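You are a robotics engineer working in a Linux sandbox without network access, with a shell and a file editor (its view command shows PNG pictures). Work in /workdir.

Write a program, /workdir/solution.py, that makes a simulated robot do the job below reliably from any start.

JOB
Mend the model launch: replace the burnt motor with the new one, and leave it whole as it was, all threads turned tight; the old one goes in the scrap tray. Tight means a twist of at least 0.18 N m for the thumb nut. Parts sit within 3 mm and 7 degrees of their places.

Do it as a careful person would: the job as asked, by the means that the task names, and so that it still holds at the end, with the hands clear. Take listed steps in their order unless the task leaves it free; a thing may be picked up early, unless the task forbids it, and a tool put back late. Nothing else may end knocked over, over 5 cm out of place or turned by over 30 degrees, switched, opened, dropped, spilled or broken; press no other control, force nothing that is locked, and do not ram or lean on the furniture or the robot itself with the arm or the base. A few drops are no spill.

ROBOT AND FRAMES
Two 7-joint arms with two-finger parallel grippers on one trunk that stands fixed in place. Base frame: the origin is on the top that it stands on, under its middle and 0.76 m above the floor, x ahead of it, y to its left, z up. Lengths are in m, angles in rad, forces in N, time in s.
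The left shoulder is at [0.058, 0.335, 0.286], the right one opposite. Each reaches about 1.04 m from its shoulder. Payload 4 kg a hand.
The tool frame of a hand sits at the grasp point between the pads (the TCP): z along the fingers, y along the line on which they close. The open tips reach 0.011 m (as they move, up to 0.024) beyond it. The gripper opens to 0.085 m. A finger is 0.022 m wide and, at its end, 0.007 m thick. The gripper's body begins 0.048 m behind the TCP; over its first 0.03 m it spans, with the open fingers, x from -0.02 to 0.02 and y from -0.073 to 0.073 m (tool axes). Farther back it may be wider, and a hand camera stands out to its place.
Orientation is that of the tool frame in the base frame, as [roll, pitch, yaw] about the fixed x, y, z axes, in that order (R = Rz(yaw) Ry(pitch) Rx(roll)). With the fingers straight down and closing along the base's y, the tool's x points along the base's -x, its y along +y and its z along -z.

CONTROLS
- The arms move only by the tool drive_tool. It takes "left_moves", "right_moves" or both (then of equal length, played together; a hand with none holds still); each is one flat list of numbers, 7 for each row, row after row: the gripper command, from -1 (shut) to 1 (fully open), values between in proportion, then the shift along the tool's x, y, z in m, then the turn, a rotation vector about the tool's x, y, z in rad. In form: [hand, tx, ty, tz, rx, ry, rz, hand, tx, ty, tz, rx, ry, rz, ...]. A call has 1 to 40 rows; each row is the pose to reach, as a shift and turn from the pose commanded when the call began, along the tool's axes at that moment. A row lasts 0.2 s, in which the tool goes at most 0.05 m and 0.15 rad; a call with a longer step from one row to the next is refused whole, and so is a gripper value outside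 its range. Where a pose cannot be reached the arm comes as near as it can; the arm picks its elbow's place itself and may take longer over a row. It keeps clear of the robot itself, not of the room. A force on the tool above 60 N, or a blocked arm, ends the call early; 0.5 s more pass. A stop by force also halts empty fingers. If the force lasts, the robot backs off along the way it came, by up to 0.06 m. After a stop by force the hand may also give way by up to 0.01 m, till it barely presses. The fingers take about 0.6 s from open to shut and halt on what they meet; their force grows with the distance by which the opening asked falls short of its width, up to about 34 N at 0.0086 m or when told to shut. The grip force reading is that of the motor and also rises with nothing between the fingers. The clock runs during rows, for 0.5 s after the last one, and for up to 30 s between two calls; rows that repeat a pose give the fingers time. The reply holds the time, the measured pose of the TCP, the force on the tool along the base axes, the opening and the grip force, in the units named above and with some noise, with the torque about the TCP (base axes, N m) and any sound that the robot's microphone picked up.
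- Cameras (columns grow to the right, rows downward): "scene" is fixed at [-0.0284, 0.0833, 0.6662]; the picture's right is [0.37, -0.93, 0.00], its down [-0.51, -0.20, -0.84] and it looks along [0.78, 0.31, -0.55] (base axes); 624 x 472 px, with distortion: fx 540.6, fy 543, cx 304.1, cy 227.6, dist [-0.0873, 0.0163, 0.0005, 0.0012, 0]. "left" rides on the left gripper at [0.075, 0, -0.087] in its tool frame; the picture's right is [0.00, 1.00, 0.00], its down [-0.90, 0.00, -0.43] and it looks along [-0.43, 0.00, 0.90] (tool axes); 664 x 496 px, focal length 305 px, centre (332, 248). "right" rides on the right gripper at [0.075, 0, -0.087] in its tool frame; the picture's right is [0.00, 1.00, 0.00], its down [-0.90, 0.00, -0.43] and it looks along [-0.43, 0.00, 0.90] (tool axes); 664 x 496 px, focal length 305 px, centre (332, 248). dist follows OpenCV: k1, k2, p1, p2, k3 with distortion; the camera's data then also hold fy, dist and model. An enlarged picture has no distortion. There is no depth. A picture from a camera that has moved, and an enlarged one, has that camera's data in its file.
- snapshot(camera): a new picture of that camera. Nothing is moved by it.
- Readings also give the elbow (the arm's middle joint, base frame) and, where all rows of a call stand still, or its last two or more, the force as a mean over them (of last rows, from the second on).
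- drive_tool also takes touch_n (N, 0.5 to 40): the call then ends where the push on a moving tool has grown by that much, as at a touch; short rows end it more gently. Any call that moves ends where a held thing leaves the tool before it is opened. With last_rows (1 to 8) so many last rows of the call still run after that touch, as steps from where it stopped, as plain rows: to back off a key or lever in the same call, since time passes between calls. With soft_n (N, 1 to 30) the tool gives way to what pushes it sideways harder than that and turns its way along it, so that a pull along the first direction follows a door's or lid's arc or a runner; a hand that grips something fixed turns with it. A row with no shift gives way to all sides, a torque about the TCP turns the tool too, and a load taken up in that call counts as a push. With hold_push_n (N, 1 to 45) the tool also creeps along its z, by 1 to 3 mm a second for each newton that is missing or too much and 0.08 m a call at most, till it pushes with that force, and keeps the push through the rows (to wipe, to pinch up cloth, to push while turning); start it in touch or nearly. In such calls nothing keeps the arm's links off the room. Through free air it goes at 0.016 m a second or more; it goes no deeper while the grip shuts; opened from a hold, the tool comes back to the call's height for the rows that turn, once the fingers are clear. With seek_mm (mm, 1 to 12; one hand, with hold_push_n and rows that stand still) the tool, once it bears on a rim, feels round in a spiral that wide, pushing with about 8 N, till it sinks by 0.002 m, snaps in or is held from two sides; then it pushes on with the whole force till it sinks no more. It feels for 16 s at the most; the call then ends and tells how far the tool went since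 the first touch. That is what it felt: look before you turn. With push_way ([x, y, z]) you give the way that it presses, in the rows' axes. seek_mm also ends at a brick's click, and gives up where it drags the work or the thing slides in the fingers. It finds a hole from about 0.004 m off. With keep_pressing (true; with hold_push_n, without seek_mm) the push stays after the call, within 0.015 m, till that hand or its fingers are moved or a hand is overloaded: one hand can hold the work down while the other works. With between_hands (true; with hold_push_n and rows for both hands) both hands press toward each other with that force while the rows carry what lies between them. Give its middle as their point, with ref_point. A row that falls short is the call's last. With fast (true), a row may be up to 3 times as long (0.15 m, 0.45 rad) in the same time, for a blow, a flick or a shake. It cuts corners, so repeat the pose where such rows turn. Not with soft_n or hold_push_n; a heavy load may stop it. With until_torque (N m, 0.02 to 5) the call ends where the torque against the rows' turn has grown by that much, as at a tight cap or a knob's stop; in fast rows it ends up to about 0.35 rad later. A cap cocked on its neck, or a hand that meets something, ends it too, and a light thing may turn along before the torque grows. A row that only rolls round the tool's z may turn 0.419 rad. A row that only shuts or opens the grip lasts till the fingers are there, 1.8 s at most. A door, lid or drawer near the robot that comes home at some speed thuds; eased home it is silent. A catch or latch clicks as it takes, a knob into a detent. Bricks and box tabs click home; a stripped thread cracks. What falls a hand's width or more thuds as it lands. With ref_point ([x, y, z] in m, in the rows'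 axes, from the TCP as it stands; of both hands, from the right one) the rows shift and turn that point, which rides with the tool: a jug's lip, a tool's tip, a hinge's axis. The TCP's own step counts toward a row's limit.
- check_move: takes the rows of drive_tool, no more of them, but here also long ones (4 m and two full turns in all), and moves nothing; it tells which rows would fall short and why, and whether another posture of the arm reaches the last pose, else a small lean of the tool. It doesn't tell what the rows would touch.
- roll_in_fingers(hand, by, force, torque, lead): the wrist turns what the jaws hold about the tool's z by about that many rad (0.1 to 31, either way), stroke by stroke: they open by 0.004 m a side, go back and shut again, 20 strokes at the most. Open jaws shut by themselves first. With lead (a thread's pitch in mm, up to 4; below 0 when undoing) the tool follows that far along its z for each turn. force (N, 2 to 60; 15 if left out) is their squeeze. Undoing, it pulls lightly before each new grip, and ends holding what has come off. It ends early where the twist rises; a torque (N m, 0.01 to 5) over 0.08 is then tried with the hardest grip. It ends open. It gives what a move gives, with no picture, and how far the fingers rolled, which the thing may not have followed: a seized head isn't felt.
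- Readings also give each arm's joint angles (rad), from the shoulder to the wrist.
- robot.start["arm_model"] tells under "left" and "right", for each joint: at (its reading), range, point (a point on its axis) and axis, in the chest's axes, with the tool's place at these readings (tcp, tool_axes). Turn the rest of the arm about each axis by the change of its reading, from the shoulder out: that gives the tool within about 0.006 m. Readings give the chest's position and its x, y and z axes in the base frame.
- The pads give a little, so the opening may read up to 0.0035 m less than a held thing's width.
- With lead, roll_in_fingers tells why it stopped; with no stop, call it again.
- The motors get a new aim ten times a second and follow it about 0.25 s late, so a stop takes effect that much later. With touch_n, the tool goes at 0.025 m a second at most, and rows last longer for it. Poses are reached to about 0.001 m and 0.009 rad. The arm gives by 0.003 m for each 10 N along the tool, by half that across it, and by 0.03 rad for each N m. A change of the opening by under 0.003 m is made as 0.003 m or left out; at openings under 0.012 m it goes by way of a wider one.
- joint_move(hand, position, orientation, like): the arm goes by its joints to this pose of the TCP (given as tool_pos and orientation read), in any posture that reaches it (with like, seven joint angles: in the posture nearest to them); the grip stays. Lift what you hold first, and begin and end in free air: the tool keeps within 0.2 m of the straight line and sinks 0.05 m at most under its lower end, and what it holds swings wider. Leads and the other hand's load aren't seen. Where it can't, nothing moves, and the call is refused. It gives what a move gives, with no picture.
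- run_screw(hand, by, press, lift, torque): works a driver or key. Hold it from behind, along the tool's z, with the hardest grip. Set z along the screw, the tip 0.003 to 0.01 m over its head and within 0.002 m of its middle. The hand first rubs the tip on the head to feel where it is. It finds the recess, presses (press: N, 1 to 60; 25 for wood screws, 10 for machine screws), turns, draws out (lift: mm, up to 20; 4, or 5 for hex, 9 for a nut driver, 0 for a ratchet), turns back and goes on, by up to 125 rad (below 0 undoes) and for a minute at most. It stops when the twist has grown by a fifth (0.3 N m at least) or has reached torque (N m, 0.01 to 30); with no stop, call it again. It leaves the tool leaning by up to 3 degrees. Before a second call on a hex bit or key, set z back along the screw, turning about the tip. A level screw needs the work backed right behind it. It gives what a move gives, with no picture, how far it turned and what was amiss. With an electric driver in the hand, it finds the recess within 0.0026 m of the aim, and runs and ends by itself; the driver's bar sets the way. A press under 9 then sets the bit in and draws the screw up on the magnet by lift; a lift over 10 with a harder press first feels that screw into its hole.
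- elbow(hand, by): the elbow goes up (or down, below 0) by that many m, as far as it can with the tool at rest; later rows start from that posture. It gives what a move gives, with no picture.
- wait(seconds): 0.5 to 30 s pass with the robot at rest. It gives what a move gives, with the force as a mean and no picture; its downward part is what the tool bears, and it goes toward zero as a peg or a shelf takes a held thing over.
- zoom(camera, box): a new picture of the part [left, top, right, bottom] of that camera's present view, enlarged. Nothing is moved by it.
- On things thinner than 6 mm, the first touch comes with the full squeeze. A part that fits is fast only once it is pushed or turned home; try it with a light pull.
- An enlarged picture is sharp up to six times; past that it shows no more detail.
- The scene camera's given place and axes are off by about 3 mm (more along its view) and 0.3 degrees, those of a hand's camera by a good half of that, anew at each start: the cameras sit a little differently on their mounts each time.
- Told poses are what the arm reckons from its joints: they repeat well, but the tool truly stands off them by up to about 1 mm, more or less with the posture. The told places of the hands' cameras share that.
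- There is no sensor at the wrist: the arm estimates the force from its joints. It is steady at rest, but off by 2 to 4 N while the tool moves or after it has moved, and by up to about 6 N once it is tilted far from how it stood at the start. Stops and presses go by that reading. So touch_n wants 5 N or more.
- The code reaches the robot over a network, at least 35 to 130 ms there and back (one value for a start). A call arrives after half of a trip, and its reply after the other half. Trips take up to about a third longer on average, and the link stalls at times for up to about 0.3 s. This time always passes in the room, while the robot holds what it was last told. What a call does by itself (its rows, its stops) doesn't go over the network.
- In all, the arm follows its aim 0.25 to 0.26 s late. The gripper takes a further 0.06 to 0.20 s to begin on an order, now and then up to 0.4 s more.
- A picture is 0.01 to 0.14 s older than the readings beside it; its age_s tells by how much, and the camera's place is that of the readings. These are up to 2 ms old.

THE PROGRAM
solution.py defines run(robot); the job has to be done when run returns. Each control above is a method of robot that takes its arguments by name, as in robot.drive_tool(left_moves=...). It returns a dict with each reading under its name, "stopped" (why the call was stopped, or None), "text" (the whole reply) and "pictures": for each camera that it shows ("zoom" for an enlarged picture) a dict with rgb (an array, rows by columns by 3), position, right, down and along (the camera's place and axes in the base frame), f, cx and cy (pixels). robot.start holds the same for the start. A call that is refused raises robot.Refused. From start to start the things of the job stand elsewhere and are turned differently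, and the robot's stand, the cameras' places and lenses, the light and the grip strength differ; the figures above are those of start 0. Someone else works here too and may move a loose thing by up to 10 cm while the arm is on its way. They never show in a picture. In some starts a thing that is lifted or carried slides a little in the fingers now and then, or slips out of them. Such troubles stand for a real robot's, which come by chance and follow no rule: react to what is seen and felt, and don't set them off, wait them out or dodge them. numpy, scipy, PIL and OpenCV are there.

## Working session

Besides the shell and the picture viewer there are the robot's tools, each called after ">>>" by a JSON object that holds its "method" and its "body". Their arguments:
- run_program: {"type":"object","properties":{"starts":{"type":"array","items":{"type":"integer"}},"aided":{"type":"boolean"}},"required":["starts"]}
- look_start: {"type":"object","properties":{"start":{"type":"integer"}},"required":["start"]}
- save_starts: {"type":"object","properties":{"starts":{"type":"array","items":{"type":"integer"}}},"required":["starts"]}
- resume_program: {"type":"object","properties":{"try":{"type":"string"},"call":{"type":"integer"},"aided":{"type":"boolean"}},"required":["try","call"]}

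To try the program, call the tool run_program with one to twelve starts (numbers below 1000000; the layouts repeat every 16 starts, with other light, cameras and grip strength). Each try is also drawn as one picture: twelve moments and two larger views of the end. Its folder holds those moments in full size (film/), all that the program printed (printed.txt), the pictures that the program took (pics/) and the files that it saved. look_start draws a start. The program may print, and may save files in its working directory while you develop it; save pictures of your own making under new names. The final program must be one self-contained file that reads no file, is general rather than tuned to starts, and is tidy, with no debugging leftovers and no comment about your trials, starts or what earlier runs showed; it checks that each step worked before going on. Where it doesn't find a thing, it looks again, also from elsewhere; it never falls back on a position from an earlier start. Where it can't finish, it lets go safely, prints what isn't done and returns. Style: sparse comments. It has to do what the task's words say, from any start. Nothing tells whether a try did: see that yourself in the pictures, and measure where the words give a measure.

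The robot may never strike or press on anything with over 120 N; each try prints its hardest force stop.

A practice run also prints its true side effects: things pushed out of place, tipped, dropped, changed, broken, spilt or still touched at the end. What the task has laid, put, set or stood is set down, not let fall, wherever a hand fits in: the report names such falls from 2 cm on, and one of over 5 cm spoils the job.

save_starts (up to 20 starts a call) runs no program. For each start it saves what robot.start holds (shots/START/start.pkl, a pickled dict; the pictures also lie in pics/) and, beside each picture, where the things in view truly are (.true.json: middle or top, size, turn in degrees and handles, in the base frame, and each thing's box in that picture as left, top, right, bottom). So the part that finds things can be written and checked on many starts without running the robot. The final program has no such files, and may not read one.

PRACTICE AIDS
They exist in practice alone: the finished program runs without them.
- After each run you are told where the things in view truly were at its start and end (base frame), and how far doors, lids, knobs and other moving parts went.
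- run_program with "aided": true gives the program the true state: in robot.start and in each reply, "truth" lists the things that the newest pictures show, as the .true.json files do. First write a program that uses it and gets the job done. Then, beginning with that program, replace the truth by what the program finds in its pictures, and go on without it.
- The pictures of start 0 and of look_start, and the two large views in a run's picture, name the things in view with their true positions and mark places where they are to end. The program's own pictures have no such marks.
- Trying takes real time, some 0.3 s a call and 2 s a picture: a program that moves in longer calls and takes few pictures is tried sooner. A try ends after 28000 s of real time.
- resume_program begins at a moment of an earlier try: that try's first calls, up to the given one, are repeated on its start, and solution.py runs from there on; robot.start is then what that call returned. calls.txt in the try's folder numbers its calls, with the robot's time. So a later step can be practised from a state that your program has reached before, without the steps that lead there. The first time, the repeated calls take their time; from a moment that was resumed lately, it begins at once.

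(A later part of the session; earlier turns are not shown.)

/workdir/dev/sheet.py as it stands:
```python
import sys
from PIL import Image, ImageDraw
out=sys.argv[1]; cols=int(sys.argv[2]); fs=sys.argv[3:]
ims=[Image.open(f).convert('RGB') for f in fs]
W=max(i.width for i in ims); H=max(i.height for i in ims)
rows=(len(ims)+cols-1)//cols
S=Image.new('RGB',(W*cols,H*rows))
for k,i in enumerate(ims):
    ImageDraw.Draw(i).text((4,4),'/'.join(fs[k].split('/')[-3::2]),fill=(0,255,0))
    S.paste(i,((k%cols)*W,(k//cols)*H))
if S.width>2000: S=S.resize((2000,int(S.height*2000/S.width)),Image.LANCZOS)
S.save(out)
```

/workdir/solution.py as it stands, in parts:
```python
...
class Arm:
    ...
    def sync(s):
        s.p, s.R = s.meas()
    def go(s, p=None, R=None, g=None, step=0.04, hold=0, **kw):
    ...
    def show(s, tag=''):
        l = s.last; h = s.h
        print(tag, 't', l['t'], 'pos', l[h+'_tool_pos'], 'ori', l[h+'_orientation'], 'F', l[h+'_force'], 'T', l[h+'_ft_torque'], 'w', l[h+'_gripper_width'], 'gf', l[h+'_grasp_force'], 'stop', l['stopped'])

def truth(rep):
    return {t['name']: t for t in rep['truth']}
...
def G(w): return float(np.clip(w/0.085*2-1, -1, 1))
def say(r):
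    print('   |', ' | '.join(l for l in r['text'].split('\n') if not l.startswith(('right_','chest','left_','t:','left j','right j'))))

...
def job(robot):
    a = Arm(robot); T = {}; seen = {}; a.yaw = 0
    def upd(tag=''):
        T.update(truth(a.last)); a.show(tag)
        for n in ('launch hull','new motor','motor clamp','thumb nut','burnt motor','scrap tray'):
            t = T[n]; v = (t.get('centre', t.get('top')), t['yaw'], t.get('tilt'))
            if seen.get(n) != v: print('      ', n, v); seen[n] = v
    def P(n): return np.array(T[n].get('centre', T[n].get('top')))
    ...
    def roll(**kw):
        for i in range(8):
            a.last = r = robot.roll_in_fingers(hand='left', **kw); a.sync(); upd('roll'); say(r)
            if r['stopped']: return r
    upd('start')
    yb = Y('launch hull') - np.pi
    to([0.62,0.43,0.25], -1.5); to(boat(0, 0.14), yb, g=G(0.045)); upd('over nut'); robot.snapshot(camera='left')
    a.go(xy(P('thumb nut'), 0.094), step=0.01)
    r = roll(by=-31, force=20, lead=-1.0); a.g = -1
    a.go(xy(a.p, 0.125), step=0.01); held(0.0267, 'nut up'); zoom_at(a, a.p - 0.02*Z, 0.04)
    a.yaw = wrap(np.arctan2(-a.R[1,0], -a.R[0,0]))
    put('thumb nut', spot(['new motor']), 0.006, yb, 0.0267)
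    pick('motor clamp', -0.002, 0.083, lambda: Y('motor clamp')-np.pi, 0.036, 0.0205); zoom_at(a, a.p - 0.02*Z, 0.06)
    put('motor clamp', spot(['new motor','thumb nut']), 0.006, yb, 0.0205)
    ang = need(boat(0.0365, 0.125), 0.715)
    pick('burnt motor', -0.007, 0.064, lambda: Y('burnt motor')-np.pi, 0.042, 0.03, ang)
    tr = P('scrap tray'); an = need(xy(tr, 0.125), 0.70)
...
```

```bash
cd /workdir; cat > dev/short.py <<'E'
import sys,re
for f in sys.argv[2:]:
    L=open(f).read().split('\n'); n=int(sys.argv[1]); print('==',f)
    L=[l for l in L if l.strip() and not l.startswith(('  File','    ~','Traceback')) and not re.match(r'^    \S',l) and '^^^' not in l]
    for l in L[-n:]:
        l=re.sub(r'ori \[.*?\] ','',l); l=l.replace('the commanded pose now lies on the row\'s line, as far along as the tool got','').replace('(left hand): ','').replace('the force on the tool changed by as much as was asked;','touch')
        print(l[:230])
E
python3 dev/short.py 14 runs/011_start{32,71}/log.txt;  python3 dev/short.py 7 runs/011_start{33,34,49,78}/log.txt; python3 dev/short.py 34 runs/011_start48/log.txt
```

```text
== runs/011_start32/log.txt
       thumb nut ([0.721, 0.48, 0.08], -177.0, 0)
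   | fingers rolled: -12.566 | strokes: 5
roll t 229.6 pos [0.7208, 0.4786, 0.0999] F [0.0, -0.7, 0.9] T [0.12, 0.05, 0.04] w 0.0409 gf 0.1 stop None
       motor clamp ([0.726, 0.479, 0.062], -16.0, 0)
       thumb nut ([0.721, 0.48, 0.081], 4.0, 0)
       burnt motor ([0.763, 0.468, 0.046], -16.0, 0)
   | fingers rolled: -10.612 | strokes: 6
roll t 261.0 pos [0.719, 0.481, 0.1001] F [0.0, -0.1, 2.0] T [0.14, -0.15, 0.14] w 0.0 gf 30.5 stop the grip shut on nothing
       motor clamp ([0.725, 0.477, 0.062], -17.0, 0)
       thumb nut ([0.736, 0.512, 0.041], 16.0, 134)
   | fingers rolled: -1.763 | strokes: 3 | stopped: the grip shut on nothing
nut up t 262.2 pos [0.7189, 0.481, 0.1246] F [-0.1, -0.6, -0.4] T [0.23, -0.1, -0.17] w 0.0 gf 30.6 stop None
lost t 264.9 pos [0.7189, 0.4811, 0.1243] F [-0.1, -0.5, -0.4] T [0.21, -0.1, -0.17] w 0.0 gf 30.5 stop None
RuntimeError: lost nut up
== runs/011_start71/log.txt
       burnt motor ([0.763, 0.497, 0.046], 3.0, 0)
   | fingers rolled: -12.566 | strokes: 5
roll t 310.3 pos [0.7193, 0.4941, 0.1019] F [-2.5, -1.0, 0.0] T [0.16, -0.38, -0.18] w 0.0403 gf 0.0 stop None
       launch hull ([0.735, 0.496, 0.03], 3.0, 0)
       motor clamp ([0.724, 0.495, 0.062], 3.0, 0)
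       thumb nut ([0.719, 0.495, 0.081], -130.0, 0)
   | fingers rolled: -5.341 | strokes: 10
roll t 399.5 pos [0.7193, 0.4945, 0.1025] F [-0.7, -0.8, 0.2] T [-0.04, -0.27, -0.36] w 0.0396 gf 0.1 stop None
   | fingers rolled: -9.407 | strokes: 10
roll t 448.0 pos [0.7186, 0.4936, 0.1026] F [-1.4, -0.8, -0.2] T [0.03, -0.34, -0.19] w 0.0401 gf 0.1 stop it turns too hard, or the strokes slip, at about 0.60 N m
   | fingers rolled: -4.957 | strokes: 6 | stopped: it turns too hard, or the strokes slip, at about 0.60 N m
nut up t 449.1 pos [0.7186, 0.4935, 0.1251] F [-2.2, 0.0, -1.9] T [0.06, -0.54, -0.43] w 0.0 gf 27.0 stop None
lost t 451.7 pos [0.7188, 0.4934, 0.1252] F [-2.5, -0.2, -1.5] T [0.07, -0.62, -0.41] w 0.0 gf 27.3 stop None
RuntimeError: lost nut up
== runs/011_start33/log.txt
       thumb nut ([0.708, 0.467, 0.086], -3.0, 1)
   | fingers rolled: -3.142 | strokes: 2 | stopped: it has come off its thread and is still held
nut up t 242.3 pos [0.7089, 0.4671, 0.1254] F [0.1, 0.7, -0.2] T [0.03, -0.03, -0.29] w 0.0269 gf 37.5 stop None
       thumb nut ([0.708, 0.466, 0.103], -3.0, 1)
OFF left want [0.7044 0.3536 0.125 ] got [0.7063 0.4242 0.1247] [0.25, 1.386, 1.768, 0.874, -1.545, 1.845, -3.061] None
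   | left hand out of reach, approached as far as the arm can: row 5 (row 5: joint 7 at its end (1 is at the shoulder); short by 0.009 m and 0.105 rad)
RuntimeError: reach
== runs/011_start34/log.txt
grip thumb nut t 545.5 pos [0.7105, 0.24, 0.0064] F [1.8, -1.2, 1.2] T [0.01, 0.32, -0.07] w 0.0269 gf 34.6 stop None
       thumb nut ([0.711, 0.24, -0.012], -50.0, 1)
lift thumb nut t 546.9 pos [0.7105, 0.2403, 0.0318] F [1.6, -0.6, -0.4] T [-0.14, 0.12, -0.12] w 0.0269 gf 34.7 stop None
       thumb nut ([0.711, 0.24, 0.014], -50.0, 1)
OFF left want [0.711 0.24  0.125] got [0.7103 0.2401 0.1005] [0.152, 1.011, 0.038, 0.88, -0.031, 1.246, -0.155] stopped in row 4 the held thing left the tool; the commanded pose is now the measured one
   | stopped in row 4 the held thing left the tool; the commanded pose is now the measured one
RuntimeError: stop
== runs/011_start49/log.txt
over new motor t 453.8 pos [0.6048, 0.2884, 0.054] F [-0.2, -0.6, 0.2] T [0.02, -0.09, 0.22] w 0.0464 gf 0.0 stop None
at new motor t 455.9 pos [0.6045, 0.2879, 0.0088] F [-1.3, 0.6, -0.4] T [-0.25, -0.16, 0.2] w 0.0464 gf 0.0 stop None
grip new motor t 457.9 pos [0.6046, 0.2879, 0.0091] F [-1.3, 0.9, 0.0] T [-0.31, -0.11, 0.2] w 0.0299 gf 41.8 stop None
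       new motor ([0.607, 0.294, -0.008], 66.0, 0)
OFF left want [0.6052 0.2876 0.035 ] got [0.6045 0.2883 0.0345] [0.208, 0.864, 0.236, 1.482, -0.248, 0.826, -1.031] stopped in row 4 the held thing left the tool; the commanded pose is now the measured one
   | stopped in row 4 the held thing left the tool; the commanded pose is now the measured one
RuntimeError: stop
== runs/011_start78/log.txt
lift burnt motor t 572.9 pos [0.745, 0.4992, 0.0891] F [1.0, -0.8, -2.2] T [-0.05, 0.26, -0.02] w 0.0301 gf 35.6 stop None
       burnt motor ([0.754, 0.499, 0.07], -4.0, 0)
up burnt motor t 573.9 pos [0.7448, 0.4993, 0.1253] F [1.6, -1.3, -1.3] T [0.23, 0.24, 0.04] w 0.0301 gf 35.5 stop None
       burnt motor ([0.753, 0.499, 0.106], -4.0, 0)
OFF left want [0.8864 0.333  0.125 ] got [0.7977 0.4374 0.1248] [-0.166, 1.086, -0.038, 0.66, 0.014, 1.187, 0.23] stopped in row 4 the held thing left the tool; the commanded pose is now the measured one
   | stopped in row 4 the held thing left the tool; the commanded pose is now the measured one
RuntimeError: stop
== runs/011_start48/log.txt
   | 
OFF left want [0.7221 0.4788 0.079 ] got [0.7223 0.4784 0.0823] [-0.239, 1.105, -0.059, 0.735, 0.058, 1.302, 0.475] None
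   | 
left t 321.4 pos [0.7216, 0.4781, 0.125] F [1.3, 0.8, 0.9] T [-0.04, 0.04, 0.08] w 0.0344 gf 0.0 stop None
over thumb nut t 324.0 pos [0.7108, 0.3105, 0.0518] F [1.2, -0.3, -0.3] T [0.08, 0.06, -0.02] w 0.0451 gf 0.2 stop None
at thumb nut t 326.1 pos [0.7102, 0.311, 0.0065] F [0.0, 0.1, -0.5] T [0.09, -0.07, 0.05] w 0.0451 gf 0.0 stop None
grip thumb nut t 328.0 pos [0.71, 0.311, 0.0062] F [0.0, 0.1, -0.5] T [0.09, -0.08, 0.06] w 0.0264 gf 31.4 stop None
       thumb nut ([0.71, 0.311, -0.012], -53.0, 1)
lift thumb nut t 329.4 pos [0.7097, 0.3108, 0.0312] F [1.2, -0.4, -1.1] T [0.11, -0.07, 0.0] w 0.0264 gf 31.8 stop None
       thumb nut ([0.71, 0.311, 0.013], -53.0, 1)
up thumb nut t 331.0 pos [0.7099, 0.3107, 0.1241] F [0.7, -1.3, 0.3] T [0.19, -0.01, 0.11] w 0.0264 gf 31.7 stop None
       thumb nut ([0.71, 0.311, 0.106], -53.0, 1)
carry thumb nut t 332.9 pos [0.719, 0.479, 0.1254] F [0.2, -0.4, -0.3] T [0.08, -0.04, 0.05] w 0.0264 gf 31.9 stop None
       thumb nut ([0.72, 0.479, 0.107], -51.0, 1)
hover thumb nut t 333.7 pos [0.7184, 0.4794, 0.1082] F [0.2, 0.3, 0.9] T [-0.05, -0.13, -0.01] w 0.0264 gf 32.0 stop None
       thumb nut ([0.719, 0.479, 0.09], -51.0, 1)
aim t 334.5 pos [0.7181, 0.4792, 0.1076] F [0.2, 0.1, 0.8] T [0.01, -0.13, 0.04] w 0.0264 gf 32.1 stop None
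       thumb nut ([0.719, 0.479, 0.089], -51.0, 1)
OFF left want [0.7177 0.48   0.093 ] got [0.718  0.4799 0.0988] [-0.243, 1.077, -0.056, 0.747, 0.054, 1.319, 0.48] stopped in row 8 touch 
   | stopped in row 8 touch 
seat thumb nut t 336.8 pos [0.718, 0.4799, 0.0988] F [0.3, -0.2, 0.9] T [-0.02, -0.14, 0.16] w 0.0264 gf 32.2 stop stopped in row 8 touch 
       thumb nut ([0.719, 0.48, 0.081], -50.0, 0)
   | stopped in row 8 touch 
roll t 398.2 pos [0.7196, 0.4795, 0.0961] F [-0.4, -0.7, 0.9] T [0.27, -0.08, -0.02] w 0.04 gf 0.0 stop None
       thumb nut ([0.719, 0.48, 0.079], 180.0, 0)
   | fingers rolled: 15.01 | strokes: 6
roll t 469.6 pos [0.7203, 0.4795, 0.0932] F [1.4, -0.3, 1.8] T [0.1, 0.23, -0.12] w 0.0381 gf 0.1 stop None
       thumb nut ([0.719, 0.48, 0.076], 0.0, 0)
   | fingers rolled: 15.708 | strokes: 6
roll t 521.8 pos [0.7196, 0.4789, 0.0915] F [0.9, 0.3, 0.5] T [0.12, 0.13, -0.09] w 0.0381 gf 0.1 stop the twist at the wrist rose to the torque asked for
       new motor ([0.761, 0.467, 0.045], -16.0, 0)
       thumb nut ([0.719, 0.479, 0.075], -79.0, 0)
   | fingers rolled: 7.662 | strokes: 5 | stopped: the twist at the wrist rose to the torque asked for
end t 523.0 pos [0.7194, 0.4787, 0.1394] F [-0.4, 0.3, 0.0] T [-0.1, -0.12, -0.04] w 0.0408 gf 0.1 stop None
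```

```bash
cd /workdir
for s in 32 33 34 39 46 48 49 55 62 64 71 78; do echo -n "$s: "; awk '/^nut up/{exit} /thumb nut/{z=$5" "$6" "$7} /fingers rolled/{printf "[%s/%s %s] ", $4,$7,z}' runs/011_start$s/log.txt; echo; done; grep -v "^OFF\|^   |" runs/011_start48/log.txt | sed -n '/carry new motor/,/over thumb/p' | sed 's/ori \[[^]]*\] //' | cut -c1-150; python3 dev/sheet.py pics/a.png 3 $(ls runs/011_start48/pics/*zoom.png)
```

```text
32: [-16.057/6 0.078], -177.0, 0)] [-12.566/5 0.08], -177.0, 0)] [-10.612/6 0.081], 4.0, 0)] [-1.763/3 0.041], 16.0, 134)] 
33: [-16.057/6 0.078], -178.0, 0)] [-12.566/5 0.08], -179.0, 0)] [-12.566/5 0.081], 178.0, 0)] [-3.142/2 0.086], -3.0, 1)] 
34: [-15.708/6 0.077], -178.0, 0)] [-12.566/5 0.079], -179.0, 0)] [-12.566/5 0.081], -179.0, 0)] [-12.584/6 0.081], -177.0, 0)] [-8.535/8 0.081], -177.0, 0)] [-5.096/9 0.081], -21.0, 0)] 
39: [-15.708/6 0.077], -177.0, 0)] [-12.566/5 0.079], -178.0, 0)] [-12.566/5 0.086], -179.0, 1)] 
46: [-15.882/6 0.078], -174.0, 0)] [-12.566/5 0.08], -176.0, 0)] [-9.425/4 0.086], 3.0, 0)] 
48: [-16.057/6 0.078], -178.0, 0)] [-12.566/5 0.08], -178.0, 0)] [-9.687/7 0.081], 0.0, 0)] 
49: [-16.057/6 0.078], -178.0, 0)] [-12.566/5 0.08], 180.0, 0)] [-12.566/5 0.081], 178.0, 0)] [-6.388/6 0.081], 177.0, 0)] [-6.056/7 0.081], 177.0, 0)] [-3.194/6 0.081], 177.0, 0)] 
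55: [-15.708/6 0.077], -177.0, 0)] [-12.566/5 0.079], -178.0, 0)] [-12.566/5 0.087], -178.0, 2)] 
62: [-15.533/6 0.077], 164.0, 0)] [-12.915/5 0.08], -177.0, 0)] [-12.566/5 0.086], -177.0, 1)] 
64: [-16.057/6 0.078], -177.0, 0)] [-12.566/5 0.08], -178.0, 0)] [-9.425/4 0.086], 1.0, 0)] 
71: [-15.708/6 0.077], -177.0, 0)] [-12.566/5 0.079], -177.0, 0)] [-12.566/5 0.081], -177.0, 0)] [-5.341/10 0.081], -130.0, 0)] [-9.407/10 0.081], -130.0, 0)] [-4.957/6 0.081], -130.0, 0)] 
78: [-15.882/6 0.078], -176.0, 0)] [-12.566/5 0.08], -176.0, 0)] [-10.612/6 0.081], 49.0, 0)] [-6.266/10 0.081], 126.0, 0)] [-6.336/9 0.081], 126.0, 0)] [-5.899/10 0.081], 126.0, 0)] [-5.096/9 0.081], 123.0, 0)] 
carry new motor t 291.5 pos [0.7608, 0.4677, 0.1241] F [-0.3, -1.0, -0.1] T [0.18, -0.15, 0.06] w 0.0301 gf 31.6 stop None
       new motor ([0.768, 0.466, 0.106], -16.0, 2)
hover new motor t 292.7 pos [0.7537, 0.4686, 0.0845] F [0.4, -0.9, 0.3] T [0.23, 0.06, 0.13] w 0.0301 gf 31.8 stop None
       new motor ([0.761, 0.467, 0.066], -16.0, 2)
aim t 293.5 pos [0.7534, 0.4686, 0.0842] F [0.3, -1.0, -0.6] T [0.28, 0.04, 0.14] w 0.0301 gf 31.2 stop None
seat new motor t 296.7 pos [0.7537, 0.4688, 0.0644] F [-0.8, 0.3, 5.9] T [0.0, 0.21, 0.11] w 0.0301 gf 31.7 stop None
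       new motor ([0.761, 0.467, 0.046], -16.0, 2)
left t 299.6 pos [0.7534, 0.4686, 0.1252] F [0.3, 0.1, 1.0] T [0.01, -0.04, 0.07] w 0.0424 gf 0.0 stop None
       new motor ([0.761, 0.467, 0.046], -16.0, 0)
over motor clamp t 303.4 pos [0.5497, 0.361, 0.0505] F [0.7, -0.9, 0.6] T [0.16, -0.08, 0.01] w 0.0365 gf 0.1 stop None
at motor clamp t 305.6 pos [0.5497, 0.3609, 0.005] F [0.7, 0.0, 0.8] T [0.14, -0.02, 0.13] w 0.0365 gf 0.1 stop None
grip motor clamp t 308.4 pos [0.5491, 0.3601, 0.0053] F [0.5, 0.2, 0.6] T [0.09, -0.03, 0.14] w 0.02 gf 32.0 stop None
       motor clamp ([0.551, 0.359, -0.015], -17.0, 0)
lift motor clamp t 309.7 pos [0.549, 0.3603, 0.0304] F [2.0, -0.6, 0.2] T [0.08, 0.21, -0.02] w 0.02 gf 31.3 stop None
       motor clamp ([0.55, 0.36, 0.01], -17.0, 0)
up motor clamp t 311.3 pos [0.549, 0.3601, 0.1255] F [0.5, -0.6, 0.2] T [0.13, 0.03, 0.02] w 0.02 gf 31.9 stop None
       motor clamp ([0.551, 0.359, 0.105], -17.0, 0)
carry motor clamp t 313.5 pos [0.7233, 0.4781, 0.1242] F [0.9, 0.1, 0.2] T [-0.04, 0.04, 0.13] w 0.02 gf 31.8 stop None
       motor clamp ([0.725, 0.478, 0.104], -17.0, 0)
hover motor clamp t 314.2 pos [0.7221, 0.4777, 0.108] F [0.7, -0.5, 0.5] T [0.13, -0.08, 0.12] w 0.02 gf 32.5 stop None
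       motor clamp ([0.724, 0.477, 0.088], -16.0, 0)
aim t 315.1 pos [0.7221, 0.4785, 0.1075] F [0.2, 0.1, -0.3] T [-0.02, -0.14, 0.14] w 0.02 gf 32.3 stop None
       motor clamp ([0.724, 0.478, 0.087], -16.0, 0)
seat motor clamp t 318.6 pos [0.7223, 0.4784, 0.0824] F [-1.7, -1.1, 5.0] T [0.23, -0.08, 0.23] w 0.02 gf 32.3 stop None
       motor clamp ([0.724, 0.478, 0.062], -16.0, 0)
left t 321.4 pos [0.7216, 0.4781, 0.125] F [1.3, 0.8, 0.9] T [-0.04, 0.04, 0.08] w 0.0344 gf 0.0 stop None
over thumb nut t 324.0 pos [0.7108, 0.3105, 0.0518] F [1.2, -0.3, -0.3] T [0.08, 0.06, -0.02] w 0.0451 gf 0.2 stop None
```

View /workdir/pics/a.png

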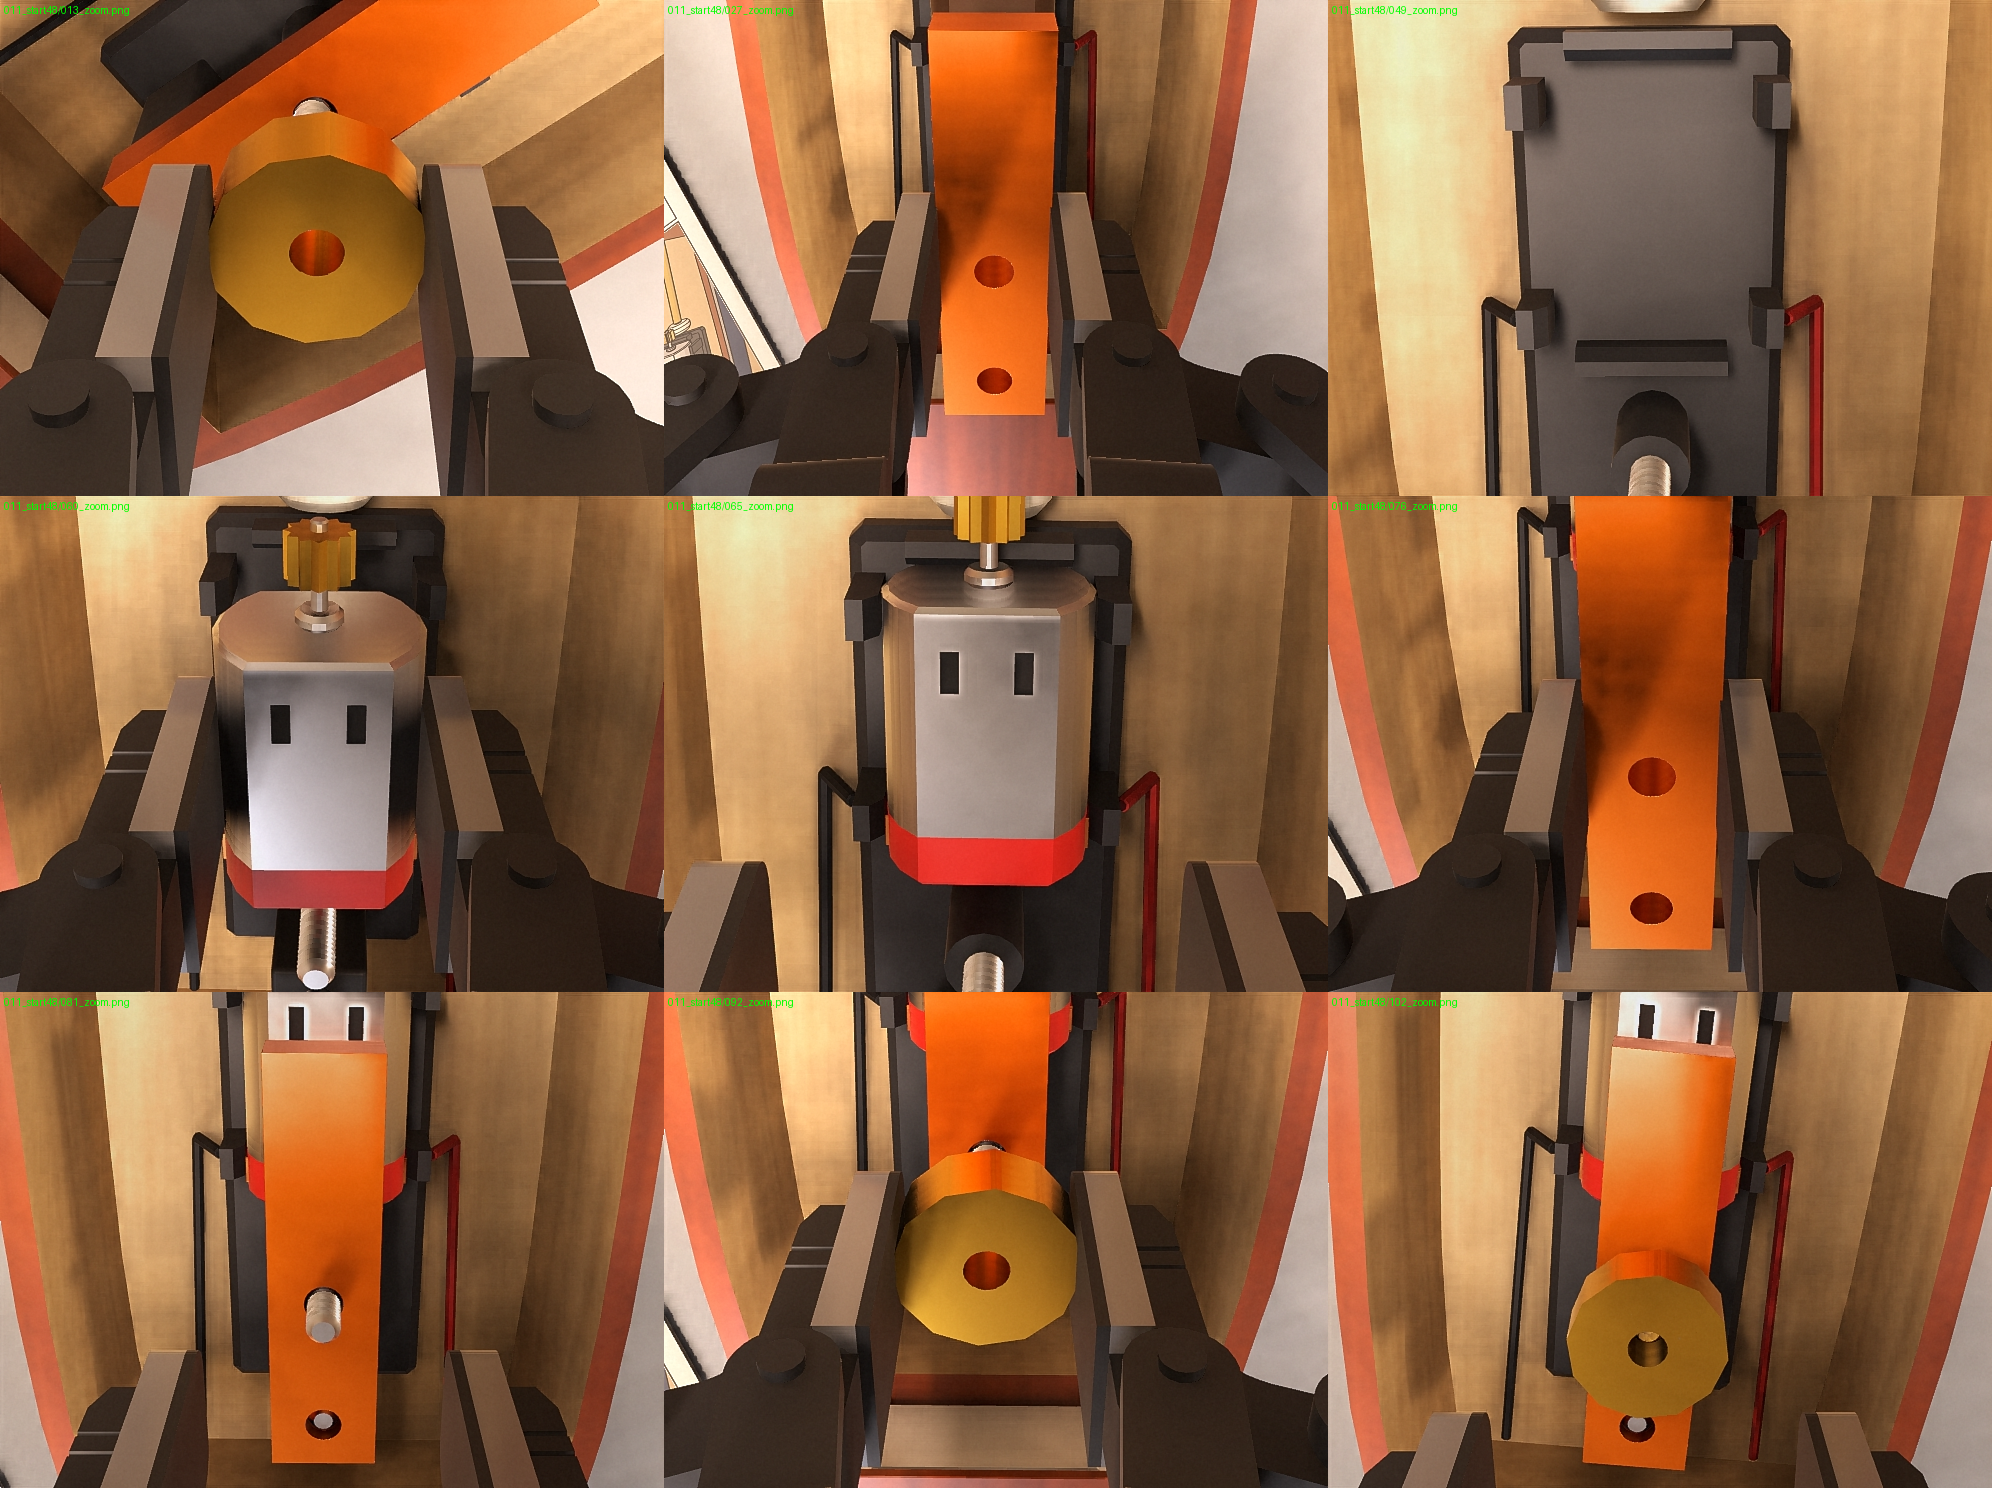

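```bash
cd /workdir; cp solution.py dev/rough.py; python3 - <<'E'
s=open('dev/rough.py').read()
s=s[:s.index("    r = roll(by=-31")]
s=s.replace("    def upd(tag=''):\n        T.update(truth(a.last)); a.show(tag)","    def upd(tag=''):\n        T.update(truth(a.last)); a.show(tag); print('       q', a.last['left_joint angles'])")
s+='''    def spin(ang, **kw):
        n = int(np.ceil(abs(ang)/0.418)); rows = []
        for i in range(1, n+1): rows += [a.g, 0,0,0, 0,0, ang*i/n]
        a.last = robot.drive_tool(left_moves=[float(v) for v in rows], **kw); a.R = a.R @ Rot.from_rotvec([0,0,ang]).as_matrix()
        if a.last['stopped'] or 'reach' in a.last['text']: say(a.last); a.sync()
    S = np.radians(240)
    spin(S/2)
    mode = int(robot.start['left_tool_pos'][0]*1e4 + robot.start['pictures']['left']['age_s']*1e3) % 2
    print('mode', mode)
    for k in range(14):
        a.go(g=-1 if k == 0 else G(0.022)); upd('grip %d' % k)
        spin(-S); a.go(a.p + 0.00067*Z*(k < 9)); upd('turned %d' % k)
        if k >= 7:
            z0 = P('thumb nut')[2]
            a.go(a.p + 0.002*Z, hold=2); upd('pull2')
            a.go(a.p + 0.002*Z, hold=2); upd('pull4')
            if P('thumb nut')[2] > z0 + 0.0025 and P('launch hull')[2] < 0.0305:
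                print('OFF THREAD', k)
                if mode == 0 or k > 11: break
            a.go(a.p - 0.004*Z, hold=2); upd('back')
        a.go(g=G(0.036)); upd('open'); spin(S)
    a.go(a.p + 0.008*Z, step=0.004); upd('lifted')
    spin(0.5)
    a.go(a.p - 0.015*Z, step=0.002, touch_n=6); upd('on stud')
    a.go(a.p - 0.001*Z, hold=2); upd('pressed')
    for k in range(13):
        spin(S, **({'until_torque': 0.3} if k > 6 else {})); st = a.last['stopped']; upd('turned in %d' % k)
        if st: break
        a.go(g=G(0.036)); spin(-S); a.go(a.p - 0.00067*Z*(k < 9)); a.go(g=G(0.022)); upd('grip')
    a.last = robot.wait(seconds=1); upd('wait')
    a.go(g=G(0.036)); a.last = robot.wait(seconds=1); upd('open')
    roll(by=3, force=20, lead=1.0, torque=0.25)
'''
open('solution.py','w').write(s)
E
```

```text
(no output)
```

>>> {"method": "run_program", "body": {"starts": [32,34,71,78], "aided": true}}

```text
start 32: the program ran to its end; ended at 273 s after 115 calls; force stops 0; side effects: none; picture: runs/012_start32/film.png
truly, at the start (base frame, m): launch hull middle [0.736, 0.475, 0.03], turned -17.0 degrees; new motor middle [0.61, 0.273, -0.008], turned -23.0 degrees; motor clamp middle [0.726, 0.478, 0.062], turned -17.0 degrees; thumb nut middle [0.721, 0.48, 0.075], turned -17.0 degrees; burnt motor middle [0.763, 0.467, 0.045], turned -17.0 degrees; scrap tray top [0.853, 0.287, -0.016], turned -4.0 degrees; launch leaflet middle [0.757, 0.703, 0.113], turned 0.0 degrees
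truly, at the end (base frame, m): launch hull middle [0.736, 0.475, 0.03], turned -17.0 degrees; new motor middle [0.61, 0.273, -0.008], turned -23.0 degrees; motor clamp middle [0.726, 0.478, 0.062], turned -18.0 degrees; thumb nut middle [0.721, 0.48, 0.075], turned 60.0 degrees; burnt motor middle [0.763, 0.467, 0.045], turned -17.0 degrees; scrap tray top [0.853, 0.287, -0.016], turned -4.0 degrees; launch leaflet middle [0.757, 0.703, 0.113], turned 0.0 degrees; scrap tray middle [0.853, 0.287, -0.006], turned -4.0 degrees; green lead middle [0.994, 0.443, -0.018]; green plug middle [0.994, 0.626, -0.014], turned 0.0 degrees; green plug middle [0.994, 0.26, -0.014], turned -180.0 degrees; blue plug middle [1.107, 0.332, -0.014], turned 90.0 degrees; yellow plug middle [1.104, 0.277, -0.014], turned 90.0 degrees

start 34: the program ran to its end; ended at 322 s after 134 calls; force stops 0; side effects: none; picture: runs/012_start34/film.png
truly, at the start (base frame, m): launch hull middle [0.751, 0.453, 0.03], turned 2.0 degrees; new motor middle [0.628, 0.283, -0.008], turned 114.0 degrees; motor clamp middle [0.74, 0.453, 0.062], turned 2.0 degrees; thumb nut middle [0.735, 0.453, 0.075], turned 2.0 degrees; burnt motor middle [0.779, 0.454, 0.045], turned 2.0 degrees; scrap tray top [0.891, 0.291, -0.016], turned -27.0 degrees
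truly, at the end (base frame, m): launch hull middle [0.751, 0.453, 0.03], turned 2.0 degrees; new motor middle [0.628, 0.283, -0.008], turned 114.0 degrees; motor clamp middle [0.739, 0.452, 0.062], turned -1.0 degrees; thumb nut middle [0.735, 0.453, 0.075], turned 176.0 degrees; burnt motor middle [0.779, 0.454, 0.045], turned 2.0 degrees; scrap tray top [0.891, 0.291, -0.016], turned -27.0 degrees; scrap tray middle [0.891, 0.291, -0.006], turned -27.0 degrees; launch leaflet middle [0.744, 0.725, 0.113], turned 8.0 degrees; green lead middle [0.994, 0.443, -0.018]; green plug middle [0.994, 0.626, -0.014], turned 0.0 degrees; green plug middle [0.994, 0.26, -0.014], turned -180.0 degrees; blue plug middle [1.107, 0.332, -0.014], turned 90.0 degrees; yellow plug middle [1.104, 0.277, -0.014], turned 90.0 degrees

start 71: the program ran to its end; ended at 327 s after 144 calls; force stops 0; side effects: none; picture: runs/012_start71/film.png
truly, at the start (base frame, m): launch hull middle [0.736, 0.496, 0.03], turned 3.0 degrees; new motor middle [0.624, 0.276, -0.008], turned -105.0 degrees; motor clamp middle [0.725, 0.495, 0.062], turned 3.0 degrees; thumb nut middle [0.72, 0.495, 0.075], turned 3.0 degrees; burnt motor middle [0.764, 0.497, 0.045], turned 3.0 degrees; scrap tray top [0.799, 0.318, -0.016], turned 141.0 degrees
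truly, at the end (base frame, m): launch hull middle [0.736, 0.496, 0.03], turned 3.0 degrees; new motor middle [0.624, 0.276, -0.008], turned -105.0 degrees; motor clamp middle [0.725, 0.495, 0.062], turned 3.0 degrees; thumb nut middle [0.72, 0.495, 0.075], turned 159.0 degrees; burnt motor middle [0.764, 0.498, 0.045], turned 3.0 degrees; scrap tray top [0.799, 0.318, -0.016], turned 141.0 degrees; scrap tray middle [0.799, 0.318, -0.006], turned 141.0 degrees; launch leaflet middle [0.754, 0.755, 0.113], turned -1.0 degrees; green lead middle [0.994, 0.443, -0.018]; green plug middle [0.994, 0.626, -0.014], turned 0.0 degrees; green plug middle [0.994, 0.26, -0.014], turned -180.0 degrees; blue plug middle [1.107, 0.332, -0.014], turned 90.0 degrees

start 78: the program ran to its end; ended at 322 s after 139 calls; force stops 0; side effects: none; picture: runs/012_start78/film.png
truly, at the start (base frame, m): launch hull middle [0.73, 0.502, 0.03], turned -5.0 degrees; new motor middle [0.569, 0.276, -0.008], turned -27.0 degrees; motor clamp middle [0.719, 0.503, 0.062], turned -5.0 degrees; thumb nut middle [0.714, 0.503, 0.075], turned -5.0 degrees; burnt motor middle [0.758, 0.499, 0.045], turned -5.0 degrees; scrap tray top [0.898, 0.333, -0.016], turned -155.0 degrees; launch leaflet middle [0.742, 0.728, 0.113], turned 2.0 degrees
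truly, at the end (base frame, m): launch hull middle [0.73, 0.502, 0.03], turned -5.0 degrees; new motor middle [0.569, 0.276, -0.008], turned -27.0 degrees; motor clamp middle [0.719, 0.503, 0.062], turned -5.0 degrees; thumb nut middle [0.714, 0.503, 0.075], turned 145.0 degrees; burnt motor middle [0.757, 0.499, 0.045], turned -5.0 degrees; scrap tray top [0.898, 0.333, -0.016], turned -155.0 degrees; launch leaflet middle [0.742, 0.728, 0.113], turned 2.0 degrees; scrap tray middle [0.898, 0.333, -0.006], turned -155.0 degrees; green lead middle [0.994, 0.443, -0.018]; green plug middle [0.994, 0.626, -0.014], turned 0.0 degrees; green plug middle [0.994, 0.26, -0.014], turned -180.0 degrees; blue plug middle [1.107, 0.332, -0.014], turned 90.0 degrees
```

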